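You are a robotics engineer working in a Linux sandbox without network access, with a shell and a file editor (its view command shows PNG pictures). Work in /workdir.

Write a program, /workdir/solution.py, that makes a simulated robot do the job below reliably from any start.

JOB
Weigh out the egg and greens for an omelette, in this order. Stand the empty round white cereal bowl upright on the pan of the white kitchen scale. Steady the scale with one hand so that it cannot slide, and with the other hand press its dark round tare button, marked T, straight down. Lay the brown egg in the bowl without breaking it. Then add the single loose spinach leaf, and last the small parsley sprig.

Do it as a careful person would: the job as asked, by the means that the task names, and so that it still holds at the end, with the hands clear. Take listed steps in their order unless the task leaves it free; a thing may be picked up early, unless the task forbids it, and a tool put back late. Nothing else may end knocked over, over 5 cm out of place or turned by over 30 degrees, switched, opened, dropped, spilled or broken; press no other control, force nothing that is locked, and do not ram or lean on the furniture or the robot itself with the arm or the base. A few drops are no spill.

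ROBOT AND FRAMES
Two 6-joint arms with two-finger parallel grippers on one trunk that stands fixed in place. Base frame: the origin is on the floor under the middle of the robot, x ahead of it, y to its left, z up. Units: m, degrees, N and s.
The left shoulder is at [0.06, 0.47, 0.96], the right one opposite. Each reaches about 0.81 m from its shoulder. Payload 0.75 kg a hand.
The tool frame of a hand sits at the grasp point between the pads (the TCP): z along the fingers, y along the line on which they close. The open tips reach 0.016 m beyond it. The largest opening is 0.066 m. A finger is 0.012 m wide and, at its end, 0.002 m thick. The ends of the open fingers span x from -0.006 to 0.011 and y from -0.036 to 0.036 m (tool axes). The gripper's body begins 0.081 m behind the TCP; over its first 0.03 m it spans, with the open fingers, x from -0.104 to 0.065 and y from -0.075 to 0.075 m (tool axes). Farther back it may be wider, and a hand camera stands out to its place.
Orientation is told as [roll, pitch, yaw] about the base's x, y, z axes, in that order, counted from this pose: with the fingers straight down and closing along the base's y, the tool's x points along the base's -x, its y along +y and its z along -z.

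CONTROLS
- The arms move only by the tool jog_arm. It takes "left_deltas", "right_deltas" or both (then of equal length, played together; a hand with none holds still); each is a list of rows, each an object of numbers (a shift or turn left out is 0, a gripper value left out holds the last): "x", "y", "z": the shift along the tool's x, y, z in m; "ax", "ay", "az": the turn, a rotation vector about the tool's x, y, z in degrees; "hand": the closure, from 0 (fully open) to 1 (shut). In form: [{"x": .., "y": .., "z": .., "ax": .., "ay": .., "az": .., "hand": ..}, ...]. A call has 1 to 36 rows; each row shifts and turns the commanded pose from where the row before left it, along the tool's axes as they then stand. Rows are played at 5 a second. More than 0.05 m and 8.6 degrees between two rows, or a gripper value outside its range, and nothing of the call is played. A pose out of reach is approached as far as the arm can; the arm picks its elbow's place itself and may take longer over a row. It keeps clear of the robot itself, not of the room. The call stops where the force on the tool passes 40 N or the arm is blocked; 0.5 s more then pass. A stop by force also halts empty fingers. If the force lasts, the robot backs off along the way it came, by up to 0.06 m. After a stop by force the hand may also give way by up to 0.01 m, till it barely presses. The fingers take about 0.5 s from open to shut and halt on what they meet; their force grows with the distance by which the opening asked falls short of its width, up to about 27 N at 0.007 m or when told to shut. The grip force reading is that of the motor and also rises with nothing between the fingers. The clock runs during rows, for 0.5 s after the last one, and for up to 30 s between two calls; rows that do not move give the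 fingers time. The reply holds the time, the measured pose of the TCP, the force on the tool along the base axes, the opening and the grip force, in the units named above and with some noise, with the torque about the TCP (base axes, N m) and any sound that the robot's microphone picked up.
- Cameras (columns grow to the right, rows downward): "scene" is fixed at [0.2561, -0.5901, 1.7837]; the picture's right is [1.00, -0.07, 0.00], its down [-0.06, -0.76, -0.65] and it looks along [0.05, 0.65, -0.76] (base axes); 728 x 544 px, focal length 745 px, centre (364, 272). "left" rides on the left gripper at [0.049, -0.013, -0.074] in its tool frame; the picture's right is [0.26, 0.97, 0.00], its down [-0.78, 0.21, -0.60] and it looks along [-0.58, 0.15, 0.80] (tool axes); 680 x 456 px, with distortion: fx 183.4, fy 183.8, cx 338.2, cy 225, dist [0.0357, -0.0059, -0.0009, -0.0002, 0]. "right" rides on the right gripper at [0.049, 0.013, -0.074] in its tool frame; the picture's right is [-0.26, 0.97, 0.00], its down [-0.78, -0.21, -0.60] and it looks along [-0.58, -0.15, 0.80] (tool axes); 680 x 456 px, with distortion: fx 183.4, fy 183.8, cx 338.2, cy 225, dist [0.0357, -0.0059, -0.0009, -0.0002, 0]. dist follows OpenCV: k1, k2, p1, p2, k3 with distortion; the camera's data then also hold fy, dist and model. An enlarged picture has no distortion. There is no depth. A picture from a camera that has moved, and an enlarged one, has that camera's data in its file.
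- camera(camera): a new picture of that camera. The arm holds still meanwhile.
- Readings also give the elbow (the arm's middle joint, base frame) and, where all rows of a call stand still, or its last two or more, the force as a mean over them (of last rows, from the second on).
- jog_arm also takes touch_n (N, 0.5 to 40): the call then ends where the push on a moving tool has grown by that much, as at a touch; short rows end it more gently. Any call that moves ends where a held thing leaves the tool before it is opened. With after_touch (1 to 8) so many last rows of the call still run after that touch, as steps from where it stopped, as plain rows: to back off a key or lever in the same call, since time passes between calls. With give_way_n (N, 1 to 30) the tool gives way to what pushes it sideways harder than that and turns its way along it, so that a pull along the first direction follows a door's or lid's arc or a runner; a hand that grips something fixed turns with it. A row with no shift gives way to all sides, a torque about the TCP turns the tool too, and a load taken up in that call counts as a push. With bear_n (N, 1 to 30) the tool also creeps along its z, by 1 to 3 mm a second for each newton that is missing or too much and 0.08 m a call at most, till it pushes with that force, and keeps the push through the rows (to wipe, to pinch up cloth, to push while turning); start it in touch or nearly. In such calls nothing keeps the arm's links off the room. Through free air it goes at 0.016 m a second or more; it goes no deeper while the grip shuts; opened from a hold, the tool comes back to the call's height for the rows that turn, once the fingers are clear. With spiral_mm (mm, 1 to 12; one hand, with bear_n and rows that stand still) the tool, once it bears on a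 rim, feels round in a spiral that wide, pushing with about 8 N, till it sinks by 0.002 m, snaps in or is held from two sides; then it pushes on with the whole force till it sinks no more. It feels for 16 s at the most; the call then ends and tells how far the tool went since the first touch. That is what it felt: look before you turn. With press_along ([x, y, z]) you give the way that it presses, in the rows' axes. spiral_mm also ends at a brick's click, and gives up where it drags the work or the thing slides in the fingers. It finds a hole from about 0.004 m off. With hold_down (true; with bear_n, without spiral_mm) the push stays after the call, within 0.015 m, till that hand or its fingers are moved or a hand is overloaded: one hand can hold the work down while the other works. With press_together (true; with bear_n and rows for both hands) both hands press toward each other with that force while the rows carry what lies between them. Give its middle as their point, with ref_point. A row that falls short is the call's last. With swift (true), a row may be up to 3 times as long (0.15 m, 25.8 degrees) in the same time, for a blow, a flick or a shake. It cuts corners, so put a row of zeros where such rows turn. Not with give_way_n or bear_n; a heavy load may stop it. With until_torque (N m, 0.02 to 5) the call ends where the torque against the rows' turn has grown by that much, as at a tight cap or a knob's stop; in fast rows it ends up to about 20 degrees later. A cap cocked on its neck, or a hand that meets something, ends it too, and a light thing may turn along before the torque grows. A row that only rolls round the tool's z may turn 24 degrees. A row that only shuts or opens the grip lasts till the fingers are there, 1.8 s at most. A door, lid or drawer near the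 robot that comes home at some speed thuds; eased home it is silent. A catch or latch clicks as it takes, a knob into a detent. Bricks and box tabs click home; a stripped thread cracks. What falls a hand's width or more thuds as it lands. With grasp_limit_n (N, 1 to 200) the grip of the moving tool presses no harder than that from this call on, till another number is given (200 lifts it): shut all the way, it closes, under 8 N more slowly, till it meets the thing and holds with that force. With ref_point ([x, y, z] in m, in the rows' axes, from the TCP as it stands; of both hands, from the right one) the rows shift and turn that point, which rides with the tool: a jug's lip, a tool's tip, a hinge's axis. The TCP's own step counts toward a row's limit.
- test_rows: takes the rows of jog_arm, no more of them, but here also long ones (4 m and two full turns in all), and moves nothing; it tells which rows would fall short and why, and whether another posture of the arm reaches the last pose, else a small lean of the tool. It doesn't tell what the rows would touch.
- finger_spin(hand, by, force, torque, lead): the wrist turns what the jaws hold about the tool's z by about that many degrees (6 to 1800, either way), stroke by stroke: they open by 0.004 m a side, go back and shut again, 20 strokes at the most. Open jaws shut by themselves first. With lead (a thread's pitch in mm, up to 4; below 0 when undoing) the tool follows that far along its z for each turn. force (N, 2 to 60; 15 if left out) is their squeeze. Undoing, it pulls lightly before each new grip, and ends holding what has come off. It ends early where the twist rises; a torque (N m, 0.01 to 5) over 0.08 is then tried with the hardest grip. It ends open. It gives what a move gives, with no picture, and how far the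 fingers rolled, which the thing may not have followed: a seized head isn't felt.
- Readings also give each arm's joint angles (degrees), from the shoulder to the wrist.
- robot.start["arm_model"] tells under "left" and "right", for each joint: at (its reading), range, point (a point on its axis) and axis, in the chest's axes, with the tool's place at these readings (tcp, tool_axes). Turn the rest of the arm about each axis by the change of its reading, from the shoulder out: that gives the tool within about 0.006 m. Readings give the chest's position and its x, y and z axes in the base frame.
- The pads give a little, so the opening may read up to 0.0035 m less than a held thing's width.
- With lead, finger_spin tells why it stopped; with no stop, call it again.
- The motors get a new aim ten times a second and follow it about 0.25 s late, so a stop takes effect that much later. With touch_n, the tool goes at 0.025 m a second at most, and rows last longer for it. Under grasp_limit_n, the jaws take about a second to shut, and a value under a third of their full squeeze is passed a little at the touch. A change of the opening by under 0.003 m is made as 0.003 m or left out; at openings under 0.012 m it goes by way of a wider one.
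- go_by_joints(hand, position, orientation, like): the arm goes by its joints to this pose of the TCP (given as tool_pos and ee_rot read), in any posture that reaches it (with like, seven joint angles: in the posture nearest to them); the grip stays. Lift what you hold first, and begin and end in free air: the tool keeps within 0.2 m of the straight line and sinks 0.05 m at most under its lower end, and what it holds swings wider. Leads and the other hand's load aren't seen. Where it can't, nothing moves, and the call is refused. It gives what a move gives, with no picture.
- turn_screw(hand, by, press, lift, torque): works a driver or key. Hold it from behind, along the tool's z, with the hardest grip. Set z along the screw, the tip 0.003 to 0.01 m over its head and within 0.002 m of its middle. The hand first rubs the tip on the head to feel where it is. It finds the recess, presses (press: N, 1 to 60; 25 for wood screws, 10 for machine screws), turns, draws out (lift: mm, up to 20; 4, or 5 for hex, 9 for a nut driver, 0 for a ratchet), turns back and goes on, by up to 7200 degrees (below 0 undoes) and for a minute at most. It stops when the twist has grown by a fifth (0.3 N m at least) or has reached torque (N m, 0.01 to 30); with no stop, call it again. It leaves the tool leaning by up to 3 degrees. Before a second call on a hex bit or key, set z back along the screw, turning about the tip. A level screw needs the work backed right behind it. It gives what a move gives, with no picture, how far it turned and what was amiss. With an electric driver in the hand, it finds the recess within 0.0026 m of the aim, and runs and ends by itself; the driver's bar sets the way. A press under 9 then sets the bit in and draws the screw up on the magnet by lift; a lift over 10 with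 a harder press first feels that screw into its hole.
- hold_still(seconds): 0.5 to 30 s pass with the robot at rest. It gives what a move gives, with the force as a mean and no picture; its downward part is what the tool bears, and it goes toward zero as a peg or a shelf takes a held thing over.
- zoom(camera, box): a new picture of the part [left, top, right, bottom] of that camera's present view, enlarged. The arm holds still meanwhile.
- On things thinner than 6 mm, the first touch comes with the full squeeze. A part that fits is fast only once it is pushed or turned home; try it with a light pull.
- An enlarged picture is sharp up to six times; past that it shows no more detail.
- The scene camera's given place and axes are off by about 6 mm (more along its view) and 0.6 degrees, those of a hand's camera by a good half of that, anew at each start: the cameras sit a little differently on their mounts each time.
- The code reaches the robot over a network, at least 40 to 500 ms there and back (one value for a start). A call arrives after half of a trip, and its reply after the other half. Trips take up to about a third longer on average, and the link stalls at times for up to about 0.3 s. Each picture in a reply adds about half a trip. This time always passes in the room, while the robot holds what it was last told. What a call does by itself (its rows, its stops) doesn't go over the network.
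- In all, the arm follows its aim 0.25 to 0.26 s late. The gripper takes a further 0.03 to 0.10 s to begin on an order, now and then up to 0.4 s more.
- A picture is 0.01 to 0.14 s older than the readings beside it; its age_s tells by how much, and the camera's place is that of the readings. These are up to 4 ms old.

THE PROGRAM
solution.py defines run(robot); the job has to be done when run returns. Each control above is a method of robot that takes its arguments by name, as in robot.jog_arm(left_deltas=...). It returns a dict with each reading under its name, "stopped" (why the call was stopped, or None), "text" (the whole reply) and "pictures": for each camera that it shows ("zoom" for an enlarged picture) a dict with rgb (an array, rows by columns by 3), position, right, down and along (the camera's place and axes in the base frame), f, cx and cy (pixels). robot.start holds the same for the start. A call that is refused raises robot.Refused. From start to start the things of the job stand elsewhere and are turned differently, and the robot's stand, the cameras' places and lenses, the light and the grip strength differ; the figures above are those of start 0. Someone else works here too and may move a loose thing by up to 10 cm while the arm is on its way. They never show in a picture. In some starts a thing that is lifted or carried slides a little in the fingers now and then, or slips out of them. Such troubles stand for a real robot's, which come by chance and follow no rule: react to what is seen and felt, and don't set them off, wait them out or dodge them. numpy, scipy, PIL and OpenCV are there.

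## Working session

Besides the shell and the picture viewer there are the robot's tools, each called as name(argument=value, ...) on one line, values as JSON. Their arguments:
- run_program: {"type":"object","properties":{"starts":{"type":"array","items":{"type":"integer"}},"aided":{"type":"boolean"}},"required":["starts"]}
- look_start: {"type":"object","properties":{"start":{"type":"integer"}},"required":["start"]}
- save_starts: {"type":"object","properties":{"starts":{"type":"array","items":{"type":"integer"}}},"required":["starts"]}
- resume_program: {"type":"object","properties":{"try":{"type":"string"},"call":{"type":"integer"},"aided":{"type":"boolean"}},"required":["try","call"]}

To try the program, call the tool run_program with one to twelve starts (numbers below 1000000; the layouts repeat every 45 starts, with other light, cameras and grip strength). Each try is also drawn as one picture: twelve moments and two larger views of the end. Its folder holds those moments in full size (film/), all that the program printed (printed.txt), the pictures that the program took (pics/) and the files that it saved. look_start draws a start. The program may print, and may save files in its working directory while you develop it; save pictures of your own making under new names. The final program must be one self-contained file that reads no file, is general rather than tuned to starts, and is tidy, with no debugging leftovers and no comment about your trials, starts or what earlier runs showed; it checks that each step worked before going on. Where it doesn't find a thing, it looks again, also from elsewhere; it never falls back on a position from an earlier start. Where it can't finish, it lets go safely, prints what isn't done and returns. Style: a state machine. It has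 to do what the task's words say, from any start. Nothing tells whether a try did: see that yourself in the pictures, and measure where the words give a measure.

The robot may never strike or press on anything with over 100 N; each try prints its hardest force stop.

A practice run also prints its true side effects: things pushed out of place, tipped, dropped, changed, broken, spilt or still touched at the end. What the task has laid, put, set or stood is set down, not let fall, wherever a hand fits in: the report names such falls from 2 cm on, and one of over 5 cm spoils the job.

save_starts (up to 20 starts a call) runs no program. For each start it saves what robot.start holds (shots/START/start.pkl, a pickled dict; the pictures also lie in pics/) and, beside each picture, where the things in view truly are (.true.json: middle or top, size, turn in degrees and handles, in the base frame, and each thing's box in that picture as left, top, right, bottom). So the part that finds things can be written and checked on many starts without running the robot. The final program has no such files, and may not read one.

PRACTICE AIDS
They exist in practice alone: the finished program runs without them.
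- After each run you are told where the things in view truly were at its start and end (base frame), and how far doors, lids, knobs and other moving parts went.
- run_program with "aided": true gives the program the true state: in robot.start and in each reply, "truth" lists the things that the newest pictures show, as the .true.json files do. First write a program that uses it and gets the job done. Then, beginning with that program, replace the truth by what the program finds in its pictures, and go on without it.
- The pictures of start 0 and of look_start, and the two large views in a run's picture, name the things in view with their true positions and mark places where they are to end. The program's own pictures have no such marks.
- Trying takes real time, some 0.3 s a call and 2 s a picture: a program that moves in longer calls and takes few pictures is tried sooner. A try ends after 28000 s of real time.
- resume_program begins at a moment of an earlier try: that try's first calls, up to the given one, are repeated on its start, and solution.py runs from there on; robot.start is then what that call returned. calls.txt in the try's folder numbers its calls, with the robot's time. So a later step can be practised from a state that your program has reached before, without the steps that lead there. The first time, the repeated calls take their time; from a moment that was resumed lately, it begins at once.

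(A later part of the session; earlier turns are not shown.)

```bash
cd /workdir && cat src/30_plan.py
```

```text
# ---------------------------------------------------------------- room for the hand

# Rail, motor, camera and wrist of the gripper, in tool axes.
GRIPPER_BOXES = (((-0.030, -0.075, -0.101), (0.030, 0.075, -0.073)),
                 ((-0.115, -0.027, -0.134), (-0.050, 0.027, -0.083)),
                 ((0.038, -0.030, -0.094), (0.065, 0.030, -0.069)),
                 ((-0.030, -0.030, -0.230), (0.030, 0.030, -0.110)))
ROOMY = 0.012
RELAY_COST = 6.0
WORST_COST = 40.0


def box_surface(low, high, spacing):
    ticks = [np.linspace(a, b, int(np.ceil((b - a) / spacing)) + 1) for a, b in zip(low, high)]
    points = np.stack(np.meshgrid(*ticks), -1).reshape(-1, len(low))
    return points[np.any((points == low) | (points == high), 1)]


@lru_cache(maxsize=None)
def gripper_surface(opening_mm, spacing=0.007):
    """Points on the gripper, in tool axes."""
    parts = [box_surface(low, high, 1.3 * spacing) for low, high in GRIPPER_BOXES]
    for back in np.arange(0.0, 0.086, 0.7 * spacing):
        middle = np.interp(back, [0.0, 0.06], [TIP_MIDDLE, 0.0])
        half = np.interp(back, [0.0, 0.03, 0.06], [TIP_HALF_WIDTH, 0.016, 0.028])
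        thick = np.interp(back, [0.0, 0.02, 0.046, 0.06], [0.003, 0.011, 0.022, 0.026])
        section = box_surface((middle - half, 0.0), (middle + half, thick), spacing) + [0.0, opening_mm / 2000]
        parts += [at(section * [1, side], TIP - back) for side in (-1, 1)]
    return np.vstack(parts)


@lru_cache(maxsize=None)
def wall_distances():
    """Distance from the bowl's wall for each millimetre of radius and height."""
    wall = np.vstack([np.linspace(a, b, 12) for a, b in zip(BOWL_WALL, BOWL_WALL[1:])])
    grid = np.stack(np.meshgrid(*[np.arange(140) * 0.001] * 2, indexing="ij"), -1)
    return norm(grid[:, :, None] - wall).min(-1) - WALL_HALF


def bowl_balls(foot):
    spokes = heading(degrees(0, 345, 15))
    return np.vstack([np.c_[foot + at(radius * spokes, z), np.full(len(spokes), 0.005)] for radius, z in BOWL_WALL[1:]])


def arm_balls(arm, pose, opening=0.0):
    """Balls that cover an arm's gripper and forearm at the pose, with room to spare."""
    elbow, wrist, _ = arm_points(arm.side, arm.joints_for(pose))
    hand = pose.carry(gripper_surface(round(1000 * opening), 0.022))
    return np.vstack([np.c_[hand, np.full(len(hand), 0.02)], np.c_[np.linspace(wrist, elbow, 8), np.full(8, 0.06)]])


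def in_hand(pose, balls):
    return np.c_[pose.local(balls[:, :3]), balls[:, 3]]


def lowest_tip(axes, opening=0.0):
    """The point of the fingertips, in tool axes, that first meets a level surface."""
    corners = np.array([[TIP_MIDDLE + x * TIP_HALF_WIDTH, y * (opening / 2 + 0.002), TIP] for x in (-1, 1) for y in (-1, 1)])
    heights = corners @ axes[2]
    return np.average(corners, 0, np.exp((heights.min() - heights) / 0.0007))


@dataclass
class Room:
    """What stands on the counter.

    The fingertips may touch whatever is no higher than floor. The bowl counts as larger by berth.
    """
    scale: Scale
    bowl: np.ndarray
    balls: np.ndarray
    floor: float = COUNTER
    berth: float = 0.0

    def also(self, balls):
        return replace(self, balls=np.vstack([self.balls, balls]))

    def distance(self, points, tips=False):
        beyond = np.concatenate([np.abs(self.scale.local(points)) - SCALE_HALF, points[..., 2:] - SCALE_TOP], -1)
        scale = norm(np.maximum(beyond, 0)) + np.minimum(beyond.max(-1), 0)
        distance = np.minimum(points[..., 2] - COUNTER + tips, scale + tips * (self.floor >= SCALE_TOP))
        if self.bowl is not None:
            offset = points - self.bowl
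            radius, height = (np.clip(np.rint(1000 * v), 0, 139).astype(int) for v in (norm(offset[..., :2]), offset[..., 2]))
            distance = np.minimum(distance, wall_distances()[radius, height] - self.berth)
        if len(self.balls):
            flat = points.reshape(-1, 3)
            gaps = (cdist(flat, self.balls[:, :3]) - self.balls[:, 3]).min(1)
            distance = np.minimum(distance, gaps.reshape(distance.shape))
        return distance

    def gap(self, balls, tips=False):
        return np.min(self.distance(balls[..., :3], tips) - balls[..., 3], -1)

    def clearance(self, pose, opening, touching=True):
        local = gripper_surface(round(1000 * opening), 0.007 if touching else 0.012)
        points = pose.carry(local)
        top = max(SCALE_TOP + BOWL_HEIGHT, np.max(self.balls[:, 2] + self.balls[:, 3], initial=0.0))
        near = points[:, 2] < top + 0.04
        return np.min(self.distance(points[near], touching & (local[near, 2] > TIP - 0.025)), initial=0.04)

    def crowding(self, pose, opening):
        """The cost of coming down to the pose so near to other things."""
        least = ROOMY
        for height in (0.0, 0.02, 0.045):
            least = min(least, self.clearance(pose.shifted(height * UP), opening))
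            if least < 0.001:
                return np.inf
        return ((ROOMY - least) / 0.005) ** 2


# ---------------------------------------------------------------- choosing poses

@dataclass
class Choice:
    """A pose for an arm, the opening with which it goes there, and what speaks against it."""
    cost: float
    arm: Arm = None
    pose: Pose = None
    opening: float = 0.0
    detail: object = None

    def __bool__(self):
        return bool(self.cost < WORST_COST)


def cheapest(choices):
    return min(choices, key=lambda choice: choice.cost, default=Choice(np.inf))


def strain(arm, points, axes, laden=False):
    """The cost of stretching the arm to the poses."""
    stretch = norm(points - HAND * axes[..., 2] - arm.shoulder - arm.shift)
    easy, unit, most = (0.555, 0.011, 0.587) if laden else (0.56, 0.02, 0.605)
    return np.where(stretch < most, (np.maximum(stretch - easy, 0) / unit) ** 2.5, np.inf)


def choose(arm, room, points, axes, costs, openings, further=None, laden=False):
    """The cheapest pose that the arm reaches with room for its hand; its detail is its index."""
    costs = costs + strain(arm, points, axes, laden)
    openings = np.broadcast_to(openings, costs.shape)
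    best = Choice(WORST_COST)
    for k in np.argsort(costs):
        if costs[k] >= best.cost - 0.05:
            break
        pose = Pose(points[k], axes[k])
        if not arm.reaches(pose):
            continue
        cost = costs[k] + room.crowding(pose, openings[k])
        if further and cost < best.cost:
            cost += further(k, pose)
        if cost < best.cost:
            best = Choice(cost, arm, pose, float(openings[k]), k)
    return best


def stances(outward, spins, leans, swerves=(0.0,)):
    """Tool axes that lean about the bearing outward and are spun about the fingers; and their three angles."""
    angles = np.array([(spin, lean, swerve) for spin, lean, swerve in product(spins, leans, swerves) if lean or not swerve])
    return np.array([tool_axes(outward + swerve + spin, lean, outward + swerve) for spin, lean, swerve in angles]), *angles.T


def plan_touch(arm, room, points, costs, lean_scale, grain, further=None):
    """A pose in which the shut fingertips come down on one of the points at the scale; its detail is that one's index."""
    axes, spins, leans, swerves = stances(arm.outward(points[0]), degrees(-120, 120, 30 * grain),
                                          degrees(0, 56, 4 * grain), degrees(-60, 60, 15 * grain))
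    tips = np.array([a @ lowest_tip(a) for a in axes])
    costs = np.add.outer(costs, (leans / lean_scale) ** 2 + 0.15 * spins ** 2 + 0.3 * swerves ** 2)
    best = choose(arm, replace(room, floor=SCALE_TOP, berth=0.004), (points[:, None] - tips).reshape(-1, 3),
                  np.tile(axes, (len(points), 1, 1)), costs.ravel(), 0.0, further)
    return replace(best, detail=best.detail // len(axes)) if best else best


# Places on the scale's casing, off its pan, for the steadying hand; and what speaks against each.
STEADY_PLACES = np.array([[0.090, -0.064], [0.072, -0.068], [-0.102, 0.052], [-0.102, -0.052], [-0.102, 0.0]])
STEADY_COSTS = np.array([0.0, 0.3, 3.0, 3.0, 3.5])


def plan_press(arm, room):
    return plan_touch(arm, room, at(room.scale.place(BUTTON), BUTTON_TOP)[None], np.zeros(1), np.radians(16), 1)


def plan_tare(arms, room, steady_costs):
    """The pressing arm's pose, with the steadying arm's as its detail."""
    places = at(room.scale.place(STEADY_PLACES), SCALE_TOP)
    plans = []
    for presser, holder in (arms, arms[::-1]):
        press = plan_press(presser, room)
        if press.cost < cheapest(plans).cost and press:
            beside = room.also(arm_balls(presser, press.pose))
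            steady = plan_touch(holder, beside, places, steady_costs, np.radians(35), 2)
            plans.append(replace(press, cost=press.cost + steady.cost, detail=steady))
    return cheapest(plans)


def plan_food_grasp(arm, room, food, seen, bias=0.0):
    """A grasp across the food; its detail is the width that the fingers should find."""
    options = []
    tilts = [tilt for tilt in degrees(-24, 24, 8) if food.tilt_cost * tilt ** 2 < 5]
    for swing, place in product(degrees(-90, 80, 10), food.grips):
        along, across = heading(seen.angle + swing), heading(seen.angle + swing + np.pi / 2)
        offsets = seen.outline - seen.xy
        strip = offsets[np.abs(offsets @ along - place) < 0.009] @ across
        cost = food.turn_cost * swing ** 2 + (place / 0.025) ** 2
        if len(strip) < 20 or np.ptp(strip) > 0.058 or cost > 8:
            continue
        width = np.ptp(strip)
        grip = at(seen.xy + place * along + (strip.min() + strip.max()) / 2 * across, seen.floor + food.middle)
        cost += (max(width - 0.043, 0) / 0.008) ** 2 + (max(0.026 - width, 0) / 0.005) ** 2
        for facing in (seen.angle + swing, seen.angle + swing + np.pi):
            spin = wrap(facing - arm.outward(seen.xy))
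            for lean, tilt in product(degrees(-45, 45, 7.5), tilts):
                axes = rot_z(facing) @ rot_x(tilt + bias) @ rot_y(-lean) @ FINGERS_DOWN
                if food is SPINACH:
                    # Only the lowest part of the fingertips gets hold of the leaf's edge.
                    point = at(grip, seen.floor) - axes @ lowest_tip(axes) - 0.006 * at(axes[:, 2], 0.0)
                else:
                    point = grip - axes @ [TIP_MIDDLE, 0.0, TIP - food.bite]
                opening = min(width + 0.022, FULL_OPENING)
                tip_drop = TIP * axes[2, 2] + TIP_MIDDLE * axes[2, 0] - TIP_HALF_WIDTH * abs(axes[2, 0]) - opening / 2 * abs(axes[2, 1])
                point[2] = max(point[2], seen.floor + 0.001 - tip_drop)
                awkward = min(food.lean_cost * lean ** 2, 12 + 4 * lean ** 2) + food.tilt_cost * tilt ** 2 + 0.05 * spin ** 4
                options.append((point, axes, cost + awkward, opening, width))
    if not options:
        return Choice(np.inf)
    points, axes, costs, openings, widths = map(np.array, zip(*options))
    best = choose(arm, replace(room, floor=seen.floor), points, axes, costs, openings)
    return replace(best, detail=widths[best.detail]) if best else best


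RIM_GRIP = np.array([0.0693, 0.053])
RIM_LEAN = np.radians(16)
RIM_SAG = np.radians(6)
RIM_OPENING = 0.042


def rim_pose(arm, foot, inward, lean):
    """Fingers astride the bowl's wall, at the place from which its middle lies toward the bearing inward."""
    sideways = -np.pi / 2 if arm.side == "left" else np.pi / 2
    axes = tool_axes(inward + sideways, lean, inward)
    return Pose(foot + at(-RIM_GRIP[0] * heading(inward), RIM_GRIP[1]) - TIP_MIDDLE * axes[:, 0], axes)


def plan_rim(arm, room, feet, costs, lean, further=None):
    """A hold on the rim of the bowl standing at one of the feet; its detail is that foot."""
    swerves = degrees(-60, 60, 15)
    poses = [rim_pose(arm, foot, arm.outward(foot) + swerve, lean) for foot in feet for swerve in swerves]
    best = choose(arm, replace(room, bowl=None), np.array([pose.point for pose in poses]),
                  np.array([pose.axes for pose in poses]), np.add.outer(costs, swerves ** 2).ravel(), RIM_OPENING,
                  further and (lambda k, _: further(k // len(swerves))), laden=True)
    return replace(best, detail=feet[best.detail // len(swerves)]) if best else best


def plan_release(arm, room, food, load, opening):
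    """Where in the bowl to let go of the food, whose balls load gives in tool axes: as low as it goes."""
    outward = arm.outward(room.bowl)
    axes, spins, leans, _ = stances(outward, degrees(-150, 150, 30), degrees(0, 54, 6))
    offsets = (rings(0.006, 0.011, 0.016) if food is EGG else rings(0.010, 0.020, 0.030)) @ rot_z(outward)[:2, :2].T
    middle = np.average(load[:, :3], 0, load[:, 3] ** 2)
    middles = np.repeat(room.bowl + at(offsets, BOWL_HEIGHT + 0.05), len(axes), 0)
    axes = np.tile(axes, (len(offsets), 1, 1))
    costs = np.tile(2 * leans ** 2 + 0.1 * spins ** 2, len(offsets))
    near = np.isfinite(strain(arm, at(middles, room.bowl[2] + 0.02) - axes @ middle, axes))
    middles, axes, costs = middles[near], axes[near], costs[near]
    if not len(costs):
        return Choice(np.inf)
    spread = np.einsum("nij,bj->nbi", axes, load[:, :3] - middle)
    inside = replace(room, balls=room.balls[norm(room.balls[:, :2] - room.bowl[:2]) < RIM_RADIUS])
    for _ in range(10):
        middles[:, 2] -= np.maximum((inside.distance(middles[:, None] + spread) - load[:, 3]).min(1), 0)
    if food is EGG:
        # At the far side of the bowl's floor, where it leaves room for the greens.
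        costs = costs + np.minimum((norm(middles[:, :2] - room.bowl[:2] - 0.016 * heading(outward)) / 0.009) ** 2, 3.0)
    lifts = np.array([0.0, 0.003, 0.007] if food is EGG else [0.0, 0.005, 0.010, 0.016])
    middles = (middles + lifts[:, None, None] * UP).reshape(-1, 3)
    axes, costs = np.tile(axes, (len(lifts), 1, 1)), np.add.outer(300 * lifts, costs).ravel()
    height = np.maximum(middles[:, 2] - room.bowl[2] - BOWL_FLOOR - food.middle, 0)
    return choose(arm, room, middles - axes @ middle, axes, costs + (height / (0.005 if food is EGG else 0.011)) ** 2, opening)


def reach_cost(arm, bowl):
    """Roughly what it costs the arm to lay something in the bowl; far out, its leaning hand meets the rim."""
    distance = arm.distance(bowl)
    return (max(distance - 0.565, 0) / 0.03) ** 2 + (max(distance - 0.622, 0) / 0.008) ** 2


def plan_bowl_on_pan(arm, arms, room, foods):
    """The bowl on the pan, as near its middle as reaching it, the button and its inside allows."""
    offsets = rings(0.011, 0.022, 0.033, count=12)
    feet = at(room.scale.place(PAN) + offsets, SCALE_TOP)
    costs = (norm(offsets) / 0.012) ** 2 + 12 * (norm(offsets) > 0.025)
    for k, foot in enumerate(feet):
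        handed_on = RELAY_COST + min(reach_cost(other, foot) for other in arms)
        for seen in foods:
            direct = min((reach_cost(other, foot) + (max(other.distance(seen.xy) - 0.57, 0) / 0.04) ** 2 for other in arms))
            costs[k] += 0.6 * min(direct, handed_on)

    @lru_cache(maxsize=None)
    def pressing(k):
        return min(min(plan_press(other, replace(room, bowl=feet[k])).cost for other in arms), 20)

    return plan_rim(arm, room, feet, costs - costs.min(), RIM_LEAN + RIM_SAG, pressing)


def taring_cost(arms, room, foods):
    """What it will cost to tare the scale once the bowl stands on it."""
    bowl = cheapest(plan_bowl_on_pan(arm, arms, room, foods) for arm in arms)
    tare = bowl and plan_tare(arms, replace(room, bowl=bowl.detail), STEADY_COSTS)
    return min(tare.cost, WORST_COST)


def spots_within(hull, margin):
    grid = np.stack(np.meshgrid(np.arange(*WORK_AREA[:, 0], 0.015), np.arange(-0.25, 0.25, 0.015)), -1).reshape(-1, 2)
    return grid[np.all(grid @ hull.equations[:, :2].T + hull.equations[:, 2] < -margin, 1)]


def plan_bowl_relay(giver, taker, room, hull):
    """A place on the counter or the scale from which the other arm can take the bowl on."""
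    spots = spots_within(hull, FOOT_RADIUS)
    on_scale = np.all(np.abs(room.scale.local(spots) - PAN) < PAN_HALF - FOOT_RADIUS + 0.006, 1)
    feet, costs = [], []
    for foot in at(spots, np.where(on_scale, SCALE_TOP, COUNTER))[taker.distance(spots) < 0.69]:
        gap = replace(room, bowl=None, floor=foot[2]).gap(bowl_balls(foot), True)
        if gap > 0.004:
            feet.append(foot)
            costs.append((max(0.02 - gap, 0) / 0.008) ** 2)

    @lru_cache(maxsize=None)
    def taking(k):
        # The bowl may come to stand a little farther off than planned.
        foot = feet[k] + at(0.008 * heading(taker.outward(feet[k])), 0.0)
        return plan_rim(taker, room, foot[None], np.zeros(1), RIM_LEAN).cost

    return plan_rim(giver, room, np.array(feet), np.array(costs), RIM_LEAN + RIM_SAG, taking) if feet else Choice(np.inf)


def plan_food_relay(grasp, taker, room, food, seen, hull):
    """A place on the counter from which the other arm can take the food on; its detail is the food lying there."""
    options = []
    for xy, angle in product(spots_within(hull, 0.022), degrees(-150, 180, 30)):
        far = max(taker.distance(xy) - 0.55, 0)
        if far < 0.13 and grasp.arm.distance(xy) < 0.7:
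            askew = np.sin(seen.angle + angle - taker.outward(xy)) ** 2
            cost = food.lean_cost * (far / 0.15) ** 2 + 15 * far * askew * food.turn_cost + 0.1 * angle ** 2
            point = at(xy, COUNTER) + rot_z(angle) @ (grasp.pose.point - at(seen.xy, seen.floor))
            options.append((point, rot_z(angle) @ grasp.pose.axes, cost, np.r_[xy, angle]))
    if not options:
        return Choice(np.inf)
    points, axes, costs, places = map(np.array, zip(*options))

    def laid(k):
        return seen.moved(places[k, :2], places[k, 2], COUNTER)

    def hemmed_in(k, _):
        gap = room.gap(laid(k).balls, True)
        return (max(0.03 - gap, 0) / 0.012) ** 2 if gap > 0.005 else np.inf

    best = choose(grasp.arm, room, points, axes, costs, grasp.opening, hemmed_in)
    if not best:
        return best
    taken = plan_food_grasp(taker, room, food, laid(best.detail))
    return replace(best, cost=0.5 * best.cost + taken.cost, detail=laid(best.detail))


# ---------------------------------------------------------------- bringing the button within reach

# How far the scale may be shifted and turned from where it stood.
SCALE_LEEWAY = np.array([0.043, np.radians(25)])
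# How far from the scale's middle the counter's friction acts on it.
SCALE_FOOTING = 0.094


def leeway_used(scale, origin):
    return np.max([norm(scale.xy - origin.xy), abs(wrap(scale.angle - origin.angle))] / SCALE_LEEWAY)


def plan_shove(arms, room, foods, origin):
    """The push on the scale's side after which it is easiest to tare; its detail is the fingertips' way."""
    things = room.balls if room.bowl is None else np.vstack([room.balls, bowl_balls(room.bowl)])
    plans = []
    for place, outward in zip(*box_edges(np.zeros(2), SCALE_HALF, 0.028, 0.055)):
        curl, scale = (place[1] * outward[0] - place[0] * outward[1]) / SCALE_FOOTING ** 2, room.scale
        while leeway_used(scale, origin) < 1:
            scale = Scale(scale.place(-0.001 * outward), scale.angle + 0.001 * curl)
        if scale is room.scale or np.any(np.all(np.abs(scale.local(things)) < SCALE_HALF + 0.015, 1)):
            continue
        after = replace(room, scale=scale)
        start = at(room.scale.place(place + 0.016 * outward), COUNTER + 0.005)
        way = at(scale.place(place), start[2]) - start

        def ending(arm, _, pose):
            pose = pose.shifted(way)
            return strain(arm, pose.point, pose.axes) + replace(after, floor=SCALE_TOP).crowding(pose, 0.0)

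        push = cheapest(plan_touch(arm, room, start[None], np.zeros(1), np.radians(35), 2, partial(ending, arm))
                        for arm in arms)
        if push:
            plans.append(replace(push, cost=0.3 * push.cost + taring_cost(arms, after, foods), detail=way))
            trace("shove", place, scale, dev_say(push), plans[-1].cost)
    return cheapest(plans)


# ---------------------------------------------------------------- ways through the air

def travel(arm, end, room, load=None, opening=None, step=0.028):
    """Take the arm to the joint position end, rising over whatever is in the way of its hand or its load."""
    leaving, arriving = arm.folded(arm.joints), arm.folded(end)[::-1]
    if norm(end - arm.joints) < np.radians(6):
        leaving, arriving = [arm.joints], [end]
    way = np.linspace(leaving[-1], arriving[0], 17)
    heights = np.array([arm.pose_at(joints).point[2] for joints in way])
    lifts = np.maximum(np.linspace(heights[0], heights[-1], len(way)) - heights, 0)
    width = max(arm.opening, opening or 0.0)

    def free(joints):
        pose = arm.pose_at(joints)
        return (room.clearance(pose, width, False) > 0.024
                and (load is None or room.gap(np.c_[pose.carry(load[:, :3]), load[:, 3]]) > 0.028))

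    for k, joints in enumerate(way):
        while lifts[k] < 0.16 and not free(arm.raised(joints, lifts[k])):
            lifts[k] += 0.01
    lifts = ndimage.uniform_filter1d(ndimage.maximum_filter1d(lifts, 5), 3)
    middle = [way[0]] + [arm.raised(joints, lift) for joints, lift in zip(way, lifts)] + [way[-1]]
    legs = list(zip(leaving, leaving[1:])) + [middle] + list(zip(arriving, arriving[1:]))
    arm.follow([joints for leg in legs for joints in arm.paced(leg, step)], opening)
```

```bash
cd /workdir && cat src/20_arm.py; cat src/05_dev.py; cat build.py
```

```text
# ---------------------------------------------------------------- kinematics

@dataclass
class Pose:
    point: np.ndarray
    axes: np.ndarray

    def shifted(self, vector):
        return Pose(self.point + vector, self.axes)

    def carry(self, local):
        return self.point + np.asarray(local) @ self.axes.T

    def local(self, points):
        return (np.asarray(points) - self.point) @ self.axes

    def toward(self, other, share):
        return Pose(self.point + share * (other.point - self.point),
                    self.axes @ turn(share * turn_of(self.axes.T @ other.axes)))

    def gap(self, other):
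        return norm(other.point - self.point), norm(turn_of(self.axes.T @ other.axes))


def read_pose(reply, side):
    turned = Rotation.from_euler("xyz", reply[f"{side}_ee_rot"], degrees=True).as_matrix()
    return Pose(np.array(reply[f"{side}_tool_pos"]), turned @ FINGERS_DOWN)


def arm_points(side, joints):
    """Elbow, wrist and the tool's pose."""
    waist = rot_z(joints[0])
    elbow = SHOULDERS[side] + waist @ rot_y(joints[SHOULDER]) @ UPPER_ARM
    forearm = waist @ rot_y(joints[SHOULDER] + joints[ELBOW])
    wrist = elbow + FOREARM * forearm[:, 2]
    axes = forearm @ rot_z(joints[3]) @ rot_y(joints[PITCH]) @ rot_z(joints[5])
    return elbow, wrist, Pose(wrist + HAND * axes[:, 2], axes)


def forward(side, joints):
    return arm_points(side, joints)[2]


def inverse(side, pose):
    """Joints with the elbow up; a pose out of reach gives the stretched arm."""
    wrist = pose.point - HAND * pose.axes[:, 2] - SHOULDERS[side]
    upper, kink = norm(UPPER_ARM), np.arctan2(UPPER_ARM[0], UPPER_ARM[2])
    bend = np.arccos(np.clip((wrist @ wrist - upper ** 2 - FOREARM ** 2) / (2 * upper * FOREARM), -1, 1))
    waist = bearing(wrist)
    shoulder = (np.arctan2(norm(wrist[:2]), wrist[2]) - kink
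                - np.arctan2(FOREARM * np.sin(bend), upper + FOREARM * np.cos(bend)))
    rest = (rot_z(waist) @ rot_y(shoulder + bend + kink)).T @ pose.axes
    return np.array([waist, shoulder, bend + kink, np.arctan2(rest[1, 2], rest[0, 2]),
                     np.arccos(np.clip(rest[2, 2], -1, 1)), np.arctan2(rest[2, 1], -rest[2, 0])])


def tool_axes(facing, lean=0.0, lean_toward=None):
    """Fingers down with the camera looking toward the bearing facing, then their tips swung out by lean."""
    toward = facing if lean_toward is None else lean_toward
    return rot_z(toward) @ rot_y(-lean) @ rot_z(facing - toward) @ FINGERS_DOWN


def rows_between(start, goal):
    """Rows for jog_arm that take the command from one pose to the other."""
    distance, angle = start.gap(goal)
    count = int(max(distance / 0.048, angle / np.radians(8.4))) + 1
    poses = [start.toward(goal, share) for share in np.linspace(0, 1, count + 1)]
    steps = [np.r_[a.local(b.point), np.degrees(turn_of(a.axes.T @ b.axes))] for a, b in zip(poses, poses[1:])]
    return [dict(zip(("x", "y", "z", "ax", "ay", "az"), map(float, step))) for step in steps]


# ---------------------------------------------------------------- an arm

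class Arm:
    """Moves one arm in true coordinates: corrects its readings and takes up its joints' friction.

    Things are approached and left by the shoulder alone. At the counter's height that is a
    vertical move, and no other joint has to turn round on the way.
    """

    # How far a command must lead each joint to move it.
    DRAG = np.radians([0.15, 1.0, 0.35, 0.2, 0.25, 0.2])
    JOINT_LOW = np.radians([-150, -85, 25, -150, 15, -168])
    JOINT_HIGH = np.radians([150, 66, 160, 150, 123, 168])
    # With a straighter elbow, the friction of shoulder and elbow together reads like a collision.
    STRETCHED = np.radians(49)

    def __init__(self, robot, side):
        self.robot, self.side, self.shoulder = robot, side, SHOULDERS[side]
        self.mount, self.clicks = None, 0
        self.forget()
        self.drag, self.lead = self.DRAG.copy(), np.zeros(6)
        self.take(robot.start)
        self.home = inverse(side, Pose(self.shoulder + [0.26, 0.0, 0.19], FINGERS_DOWN))

    def take(self, reply):
        self.read = read_pose(reply, self.side)
        self.joints = inverse(self.side, self.read)
        self.opening = reply[f"{self.side}_opening"]
        self.borne = reply[f"{self.side}_wrist_force"][2]
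        self.clicks += "click" in str(reply.get("heard", ""))

    @property
    def pose(self):
        return self.pose_at(self.joints)

    def pose_at(self, joints):
        return forward(self.side, joints + self.offsets).shifted(self.shift)

    def joints_for(self, pose):
        return inverse(self.side, pose.shifted(-self.shift)) - self.offsets

    def reaches(self, pose):
        joints = self.joints_for(pose)
        return bool(np.all((joints > self.JOINT_LOW) & (joints < self.JOINT_HIGH)))

    def outward(self, xy):
        return bearing(xy[:2] - self.shoulder[:2])

    def distance(self, xy):
        return norm(np.asarray(xy)[..., :2] - self.shoulder[:2])

    def raised(self, joints, height):
        return joints - np.eye(6)[SHOULDER] * height / self.distance(self.pose_at(joints).point)

    def over(self, pose, height):
        return self.raised(self.joints_for(pose), height)

    def folded(self, joints):
        """Joint positions that lead from these to an unstretched arm, by the shoulder and then by the elbow."""
        bend = self.STRETCHED - joints[ELBOW]
        if bend < np.radians(1):
            return [joints]
        corner = joints - bend / 2 * (np.eye(6)[SHOULDER] - np.eye(6)[PITCH])
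        return [joints, np.minimum(corner, self.JOINT_HIGH), corner + bend * (np.eye(6)[ELBOW] - np.eye(6)[PITCH])]

    def viewpoint(self, target, distance, lean=0.0, swerve=0.0):
        """Joints with which the camera sees the target from the distance, as steeply as the arm can."""
        toward = self.outward(target) + swerve
        sight = CAMERA + distance * rot_y(np.radians(-7))[:, 2]
        for lean in np.arange(lean, np.radians(62), np.radians(3)):
            axes = tool_axes(toward, lean)
            joints = self.joints_for(Pose(target - axes @ sight, axes))
            if joints[ELBOW] > self.STRETCHED and joints[PITCH] < self.JOINT_HIGH[PITCH]:
                break
        return self.folded(joints)[-1]

    # ---- moving

    def jog(self, rows, **options):
        for first in range(0, len(rows), 36):
            reply = self.robot.jog_arm(**{f"{self.side}_deltas": rows[first:first + 36]}, **options)
            self.take(reply)
            trace("  jog", self.side, reply["time"], len(rows), self.pose.point, "L %.3f" % norm(arm_points(self.side, self.joints)[1] - self.shoulder), "F %.0f" % norm(reply[self.side + "_wrist_force"]), reply[self.side + "_wrist_force"][2], "o", self.opening, reply.get("heard") or "", "STOP " + reply["stopped"][:230] if reply["stopped"] else "", dev_note(self, reply))
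            if reply["stopped"]:
                self.lead = np.zeros(6)
                raise Setback(f"the {self.side} arm was " + reply["stopped"].split(";")[0])

    def follow(self, path, opening=None):
        """Go through the joint positions, one for each row, with the command leading them as needed."""
        joints, rows, before = self.joints, [], np.clip(self.lead / self.drag, -1, 1)
        command = forward(self.side, joints + self.lead)
        for target in np.clip(path, self.JOINT_LOW, self.JOINT_HIGH):
            self.lead = np.clip(self.lead + 4 * (target - joints), -self.drag, self.drag)
            if target[ELBOW] < self.STRETCHED:
                pair = [SHOULDER, ELBOW]
                self.lead[pair] *= np.abs(target - joints)[pair] > 1e-4
            joints, goal = target, forward(self.side, target + self.lead)
            rows += rows_between(command, goal)
            command = goal
        if opening is not None:
            rows[-min(3, len(rows)) if opening > self.opening else 0]["hand"] = closure(opening)
        self.jog(rows)
        if np.max(np.abs(joints - self.joints)) > np.radians(6):
            raise Setback(f"the {self.side} arm did not get where it was sent")
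        # What a joint falls short by after it has turned round tells its drag.
        after = self.lead / self.drag
        lesson = (np.abs(after - before) > 1.9) * after * (joints - self.joints)
        self.drag = np.clip(self.drag + 0.3 * lesson, 0.5 * self.DRAG, 1.8 * self.DRAG)
        self.lead = after * self.drag
        trace("     miss", np.degrees(joints - self.joints).round(2), "drag", np.degrees(self.drag).round(2), after.round(1))

    def paced(self, corners, step):
        """Joint positions for the rows of a way through the corners that begins and ends gently."""
        poses = [self.pose_at(joints) for joints in corners]
        gaps = np.array([a.gap(b) for a, b in zip(poses, poses[1:])])
        rows = np.r_[0.0, np.cumsum(np.max(gaps / [step, np.radians(250 * step)], 1) + 1e-9)]
        shares = np.linspace(0, 1, int(rows[-1]) + 3)[1:]
        shares += 0.4 * (shares ** 2 * (3 - 2 * shares) - shares)
        return list(np.array([np.interp(shares * rows[-1], rows, joint) for joint in np.transpose(corners)]).T)

    def glide(self, joints, step=0.015, opening=None):
        self.follow(self.paced([self.joints, joints], step), opening)

    def rise(self, height, step=0.012):
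        end = self.pose.point[2] + height
        for _ in range(3):
            self.glide(self.raised(self.joints, end - self.pose.point[2]), step)
            if end - self.pose.point[2] < max(0.2 * height, 0.005):
                break

    def descend(self, pose, heights):
        """Come down toward the pose through the heights over it, as long as nothing is in the way."""
        for height in heights:
            self.glide(self.over(pose, height), 0.008)
            if self.pose.point[2] > pose.point[2] + height + 0.009:
                raise Setback("something is in the fingers' way")

    def nudge(self, height):
        """Shift the command by the shoulder alone, however far that takes it from the hand."""
        command = self.joints + self.lead
        goal = self.raised(command, height)
        self.jog(rows_between(forward(self.side, command), forward(self.side, goal)))
        self.lead = goal - self.joints

    @property
    def push(self):
        """How far the command lies under the hand, beyond what friction takes up."""
        return (self.lead - self.drag)[SHOULDER] * self.distance(self.pose.point)

    def lower(self, end, push, stride=0.004):
        """Feel down to the height end; tell whether something holds the hand up against the push."""
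        while self.push < push:
            left = self.pose.point[2] - self.push - end
            if left < 0.0005:
                return False
            self.nudge(-min(stride, left))
        return True

    def set_opening(self, opening):
        self.jog([{"hand": closure(opening)}, {}])

    def grip(self, force):
        self.jog([{"hand": 1.0}, {}], grasp_limit_n=force)
        self.settle()

    def settle(self):
        """Wait for the fingers to come to rest."""
        for _ in range(5):
            opening = self.opening
            self.jog([{}])
            if opening - self.opening < 0.0005:
                break

    def scrape_shut(self, force):
        """Shut fingers whose tips rest on something, easing off them until they slide and at last lift."""
        height, sliding = self.pose.point[2], False
        self.nudge(self.push + 0.6 * self.drag[SHOULDER] * self.distance(self.pose.point))
        self.jog([{"hand": 1.0}], grasp_limit_n=force)
        for _ in range(30):
            opening = self.opening
            if sliding:
                self.jog([{}])
            elif self.pose.point[2] < height + 0.0005:
                self.nudge(0.002)
            else:
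                break
            sliding = opening - self.opening > 0.0005

    # ---- seeing

    def raw_view(self, points):
        """A picture by the hand's camera, enlarged to the points if they are in view."""
        lens, first = View(self.robot.start["pictures"][self.side]), read_pose(self.robot.start, self.side)
        lens.position = self.read.carry(first.local(lens.position))
        lens.axes = lens.axes @ first.axes @ self.read.axes.T
        box = self.corrected(lens).box(points)
        if box is None:
            return View(self.robot.camera(camera=self.side)["pictures"][self.side])
        return View(self.robot.zoom(camera=self.side, box=box)["pictures"]["zoom"])

    def corrected(self, view):
        pose = self.pose
        view.position = pose.carry(self.read.local(view.position) + (0.0 if self.mount is None else self.mount))
        view.axes = view.axes @ self.read.axes @ pose.axes.T
        return view

    def look(self, xy, reach, z=SCALE_TOP):
        view = self.corrected(self.raw_view(at(xy[:2] + reach * heading(degrees(0, 330, 30)), z)))
        trace("  look", self.side, dev_keep(view))
        return view

    # ---- calibration

    def forget(self):
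        self.offsets, self.shift, self.sightings = np.zeros(6), np.zeros(3), []

    def measure_mount(self):
        """Find where the camera sits from how it sees the open fingertips."""
        around_tips = self.pose.carry([[x, y, TIP] for x in (-0.02, 0.03) for y in (-0.06, 0.06)])
        self.mount = find_mount(self.raw_view(around_tips), self.read.point, self.read.axes, self.opening)
        trace("mount", self.side, self.mount)
        if self.mount is not None:
            self.forget()

    def calibrate(self, scale, bowl):
        """Learn the joints' offsets from one more look at the scale."""
        view = self.look(scale.xy, 0.16 if self.sightings else 0.19)
        seen, covariance, score = sight_scale(view, scale, bowl)
        trace("sight", self.side, score, (seen[:3] - np.r_[scale.xy, SCALE_TOP]) * 1000, np.degrees(seen[3:]))
        if score < 0.5:
            return
        pose = self.pose
        floor = np.diag([0.001] * 3 + [np.radians(0.25)] * 3) ** 2
        sightings = self.sightings + [(self.joints, pose.local(seen[:3]), pose.axes.T @ turn(seen[3:]),
                                       at(scale.xy, SCALE_TOP), np.linalg.inv(np.linalg.cholesky(covariance + floor)))]
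        working = inverse(self.side, Pose(self.shoulder + [0.45, 0.0, 0.0], FINGERS_DOWN))

        def residuals(values):
            offsets, shift = values[:6], at(values[6:], 0.0)
            # However far the joints are off, the fingertips mostly are so by millimetres only.
            drift = forward(self.side, working + offsets).point - forward(self.side, working).point
            misses = [offsets / np.radians(4), shift[:2] / 0.012, drift / 0.012]
            for joints, point, axes, middle, weight in sightings:
                hand = forward(self.side, joints + offsets).shifted(shift)
                misses.append(weight @ np.r_[hand.carry(point) - middle, turn_of(hand.axes @ axes)])
            return np.concatenate(misses)

        result = least_squares(residuals, np.r_[self.offsets, self.shift[:2]], x_scale=0.01)
        trace("calibrate", self.side, 2 * result.cost, np.degrees(result.x[:6]).round(1), result.x[6:] * 1000)
        if 2 * result.cost < 30 + 15 * len(sightings):
            self.offsets, self.shift, self.sightings = result.x[:6], at(result.x[6:], 0.0), sightings
import pickle as _pickle
np.set_printoptions(suppress=True, linewidth=220, precision=4)
_LOG = []
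TRACE_FILE = "log.txt"
def trace(*items):
    def show(v):
        if isinstance(v, (float, np.floating)): return "%.4f" % v
        return str(v)
    line = " ".join(show(v) for v in items)
    if TRACE_FILE is None: print(line)
    elif TRACE_FILE:
        with open(TRACE_FILE, "a") as f: f.write(line + "\n")


_COUNT = [0]
def dev_keep(view):
    _COUNT[0] += 1
    name = "v%03d" % _COUNT[0]
    if TRACE_FILE:
        cv2.imwrite(name + ".jpg", view.rgb[..., ::-1], [cv2.IMWRITE_JPEG_QUALITY, 95])
        _pickle.dump({k: v for k, v in vars(view).items() if k != "rgb"}, open(name + ".pkl", "wb"))
    return name
_WATCH = [None]
_LAST = {}
def dev_note(arm, reply):
    out = ""
    for t in reply.get("truth", []):
        if t["name"] not in ("cereal bowl", "kitchen scale", "egg", "spinach leaf", "parsley sprig"): continue
        c = np.array(t.get("centre", [0, 0, 0]))
        if t["name"] == _WATCH[0]:
            out = "| %s tilt %s" % (t["centre"], t["tilt"]) + (" yaw %s" % t["yaw"] if t["name"] == "kitchen scale" else "") + out
        if t["name"] not in _LAST: _LAST[t["name"]] = c
        if norm(c - _LAST[t["name"]]) > 0.004:
            if t["name"] != _WATCH[0] or norm(arm.pose.point - c) > 0.11:
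                out += " MOVED %s %s->%s" % (t["name"], _LAST[t["name"]].tolist(), c.tolist())
            _LAST[t["name"]] = c
    other = "left" if arm.side == "right" else "right"
    if reply[other + "_tool_pos"][2] < 0.96: out += " other z %.4f Fz %.1f" % (reply[other + "_tool_pos"][2], reply[other + "_wrist_force"][2])
    return out
def dev_watch(name):
    _WATCH[0] = name
    return name
def dev_say(c):
    if c.arm is None: return "none %.1f" % c.cost
    z = c.pose.axes[:, 2]; q = np.degrees(c.arm.joints_for(c.pose))
    return "%s cost %.1f lean %.0f L %.3f roll %.0f at %s open %.3f %s" % (c.arm.side, c.cost, np.degrees(np.arccos(min(1, -z[2]))), norm(c.pose.point - HAND * z - c.arm.shoulder), q[5], c.pose.point, c.opening, "RELAY" if isinstance(c.detail, Sighting) else c.detail if not isinstance(c.detail, Choice) else "")
import glob,sys,re
final='final' in sys.argv
extra=[a for a in sys.argv[1:] if a.endswith('.py')]
parts=[]
for f in sorted(glob.glob('/workdir/src/*.py'))+extra:
    if final and 'dev' in f.split('/')[-1]: continue
    t=open(f).read()
    if final: t=''.join(l for l in t.splitlines(True) if not l.lstrip().startswith('trace('))
    parts.append(t.rstrip('\n')+'\n')
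open('/workdir/solution.py','w').write('\n\n'.join(parts))
compile(open('/workdir/solution.py').read(),'solution.py','exec')
print('built',sum(p.count('\n') for p in parts),'lines')
```

```bash
cd /workdir && cat dev/mont.py && python3 dev/mont.py /tmp/m.png 2 500 runs/038_start31/v038.jpg runs/038_start121/v037.jpg runs/038_start121/v040.jpg runs/031_start83/v014.jpg; grep -n "steady\|^tare\|pressed\|SETBACK" runs/038_start31/log.txt runs/038_start121/log.txt runs/031_start83/log.txt
```

```text
import sys,cv2,numpy as np
out=sys.argv[1];cols=int(sys.argv[2]);w=int(sys.argv[3]);fs=sys.argv[4:];h=w*3//4
T=[]
for f in fs:
    im=cv2.imread(f);k=min(w/im.shape[1],h/im.shape[0]);im=cv2.resize(im,None,fx=k,fy=k,interpolation=cv2.INTER_AREA)
    t=np.zeros((h,w,3),'u1');t[:im.shape[0],:im.shape[1]]=im[:h,:w];cv2.putText(t,'/'.join(f.split('/')[-2:])[-34:],(3,13),0,0.45,(0,0,255),1);T.append(t)
T+=[T[0]*0]*(-len(T)%cols)
cv2.imwrite(out,np.vstack([np.hstack(T[i:i+cols]) for i in range(0,len(T),cols)]))
runs/038_start31/log.txt:273:tare left cost 16.3 lean 52 L 0.588 roll 28 at [ 0.6272 -0.001   0.9373] open 0.000  right cost 4.2 lean 32 L 0.476 roll -33 at [ 0.46   -0.0844  0.9346] open 0.000 2
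runs/038_start31/log.txt:290:steady [2.9215 1.6477 1.4654]
runs/038_start31/log.txt:310:pressed True 0.0095 [ 0.9957 -2.4905 -2.7798]
runs/038_start31/log.txt:321:SETBACK the scale does not show zero
runs/038_start31/log.txt:329:tare left cost 16.5 lean 52 L 0.588 roll 28 at [ 0.6272 -0.001   0.9373] open 0.000  right cost 4.5 lean 32 L 0.450 roll 65 at [ 0.5115 -0.1892  0.9346] open 0.000 3
runs/038_start31/log.txt:345:steady [-2.0674 -1.1239  1.1968]
runs/038_start31/log.txt:364:pressed True 0.0102 [ 1.563  -3.3286 -3.0616]
runs/038_start121/log.txt:268:tare left cost 16.1 lean 52 L 0.574 roll -60 at [0.6219 0.0153 0.9355] open 0.000  right cost 4.0 lean 32 L 0.476 roll -34 at [ 0.4486 -0.0738  0.9346] open 0.000 2
runs/038_start121/log.txt:284:steady [ 4.1471 -0.1246  1.5475]
runs/038_start121/log.txt:305:pressed True 0.0091 [ 2.7807 -2.7281 -3.7001]
runs/038_start121/log.txt:316:SETBACK the scale does not show zero
runs/038_start121/log.txt:324:tare left cost 16.1 lean 52 L 0.574 roll -60 at [0.6219 0.0153 0.9355] open 0.000  right cost 4.1 lean 32 L 0.445 roll 65 at [ 0.4989 -0.1791  0.9346] open 0.000 3
runs/038_start121/log.txt:340:steady [ 3.1121 -0.0943  1.6019]
runs/038_start121/log.txt:360:pressed True 0.0117 [-0.1259 -2.173  -3.8285]
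runs/038_start121/log.txt:371:SETBACK the scale does not show zero
runs/038_start121/log.txt:379:tare left cost 18.1 lean 52 L 0.574 roll -60 at [0.6219 0.0153 0.9355] open 0.000  right cost 6.0 lean 32 L 0.476 roll -34 at [ 0.4486 -0.0738  0.9346] open 0.000 2
runs/038_start121/log.txt:395:steady [ 0.6412 -0.4387  1.2444]
runs/038_start121/log.txt:414:pressed True 0.0128 [ 1.0912 -0.8811 -3.8058]
runs/031_start83/log.txt:104:tare left cost 4.0 lean 4 L 0.564 roll -0 at [ 0.3216 -0.0131  0.9374] open 0.000  right cost 4.0 lean 24 L 0.350 roll -118 at [ 0.3191 -0.198   0.9348] open 0.000 2
runs/031_start83/log.txt:118:steady [2.1624 2.8026 1.968 ]
runs/031_start83/log.txt:137:pressed True 0.0107 [ 3.6212 -0.528  -3.1225]
runs/031_start83/log.txt:150:SETBACK the scale does not show zero
runs/031_start83/log.txt:158:tare left cost 4.2 lean 4 L 0.564 roll -0 at [ 0.3216 -0.0131  0.9374] open 0.000  right cost 4.2 lean 32 L 0.420 roll -16 at [ 0.4352 -0.2004  0.9346] open 0.000 3
runs/031_start83/log.txt:174:steady [1.5556 0.8397 2.3741]
runs/031_start83/log.txt:192:pressed True 0.0117 [-1.9211 -2.1559 -3.408 ]
```

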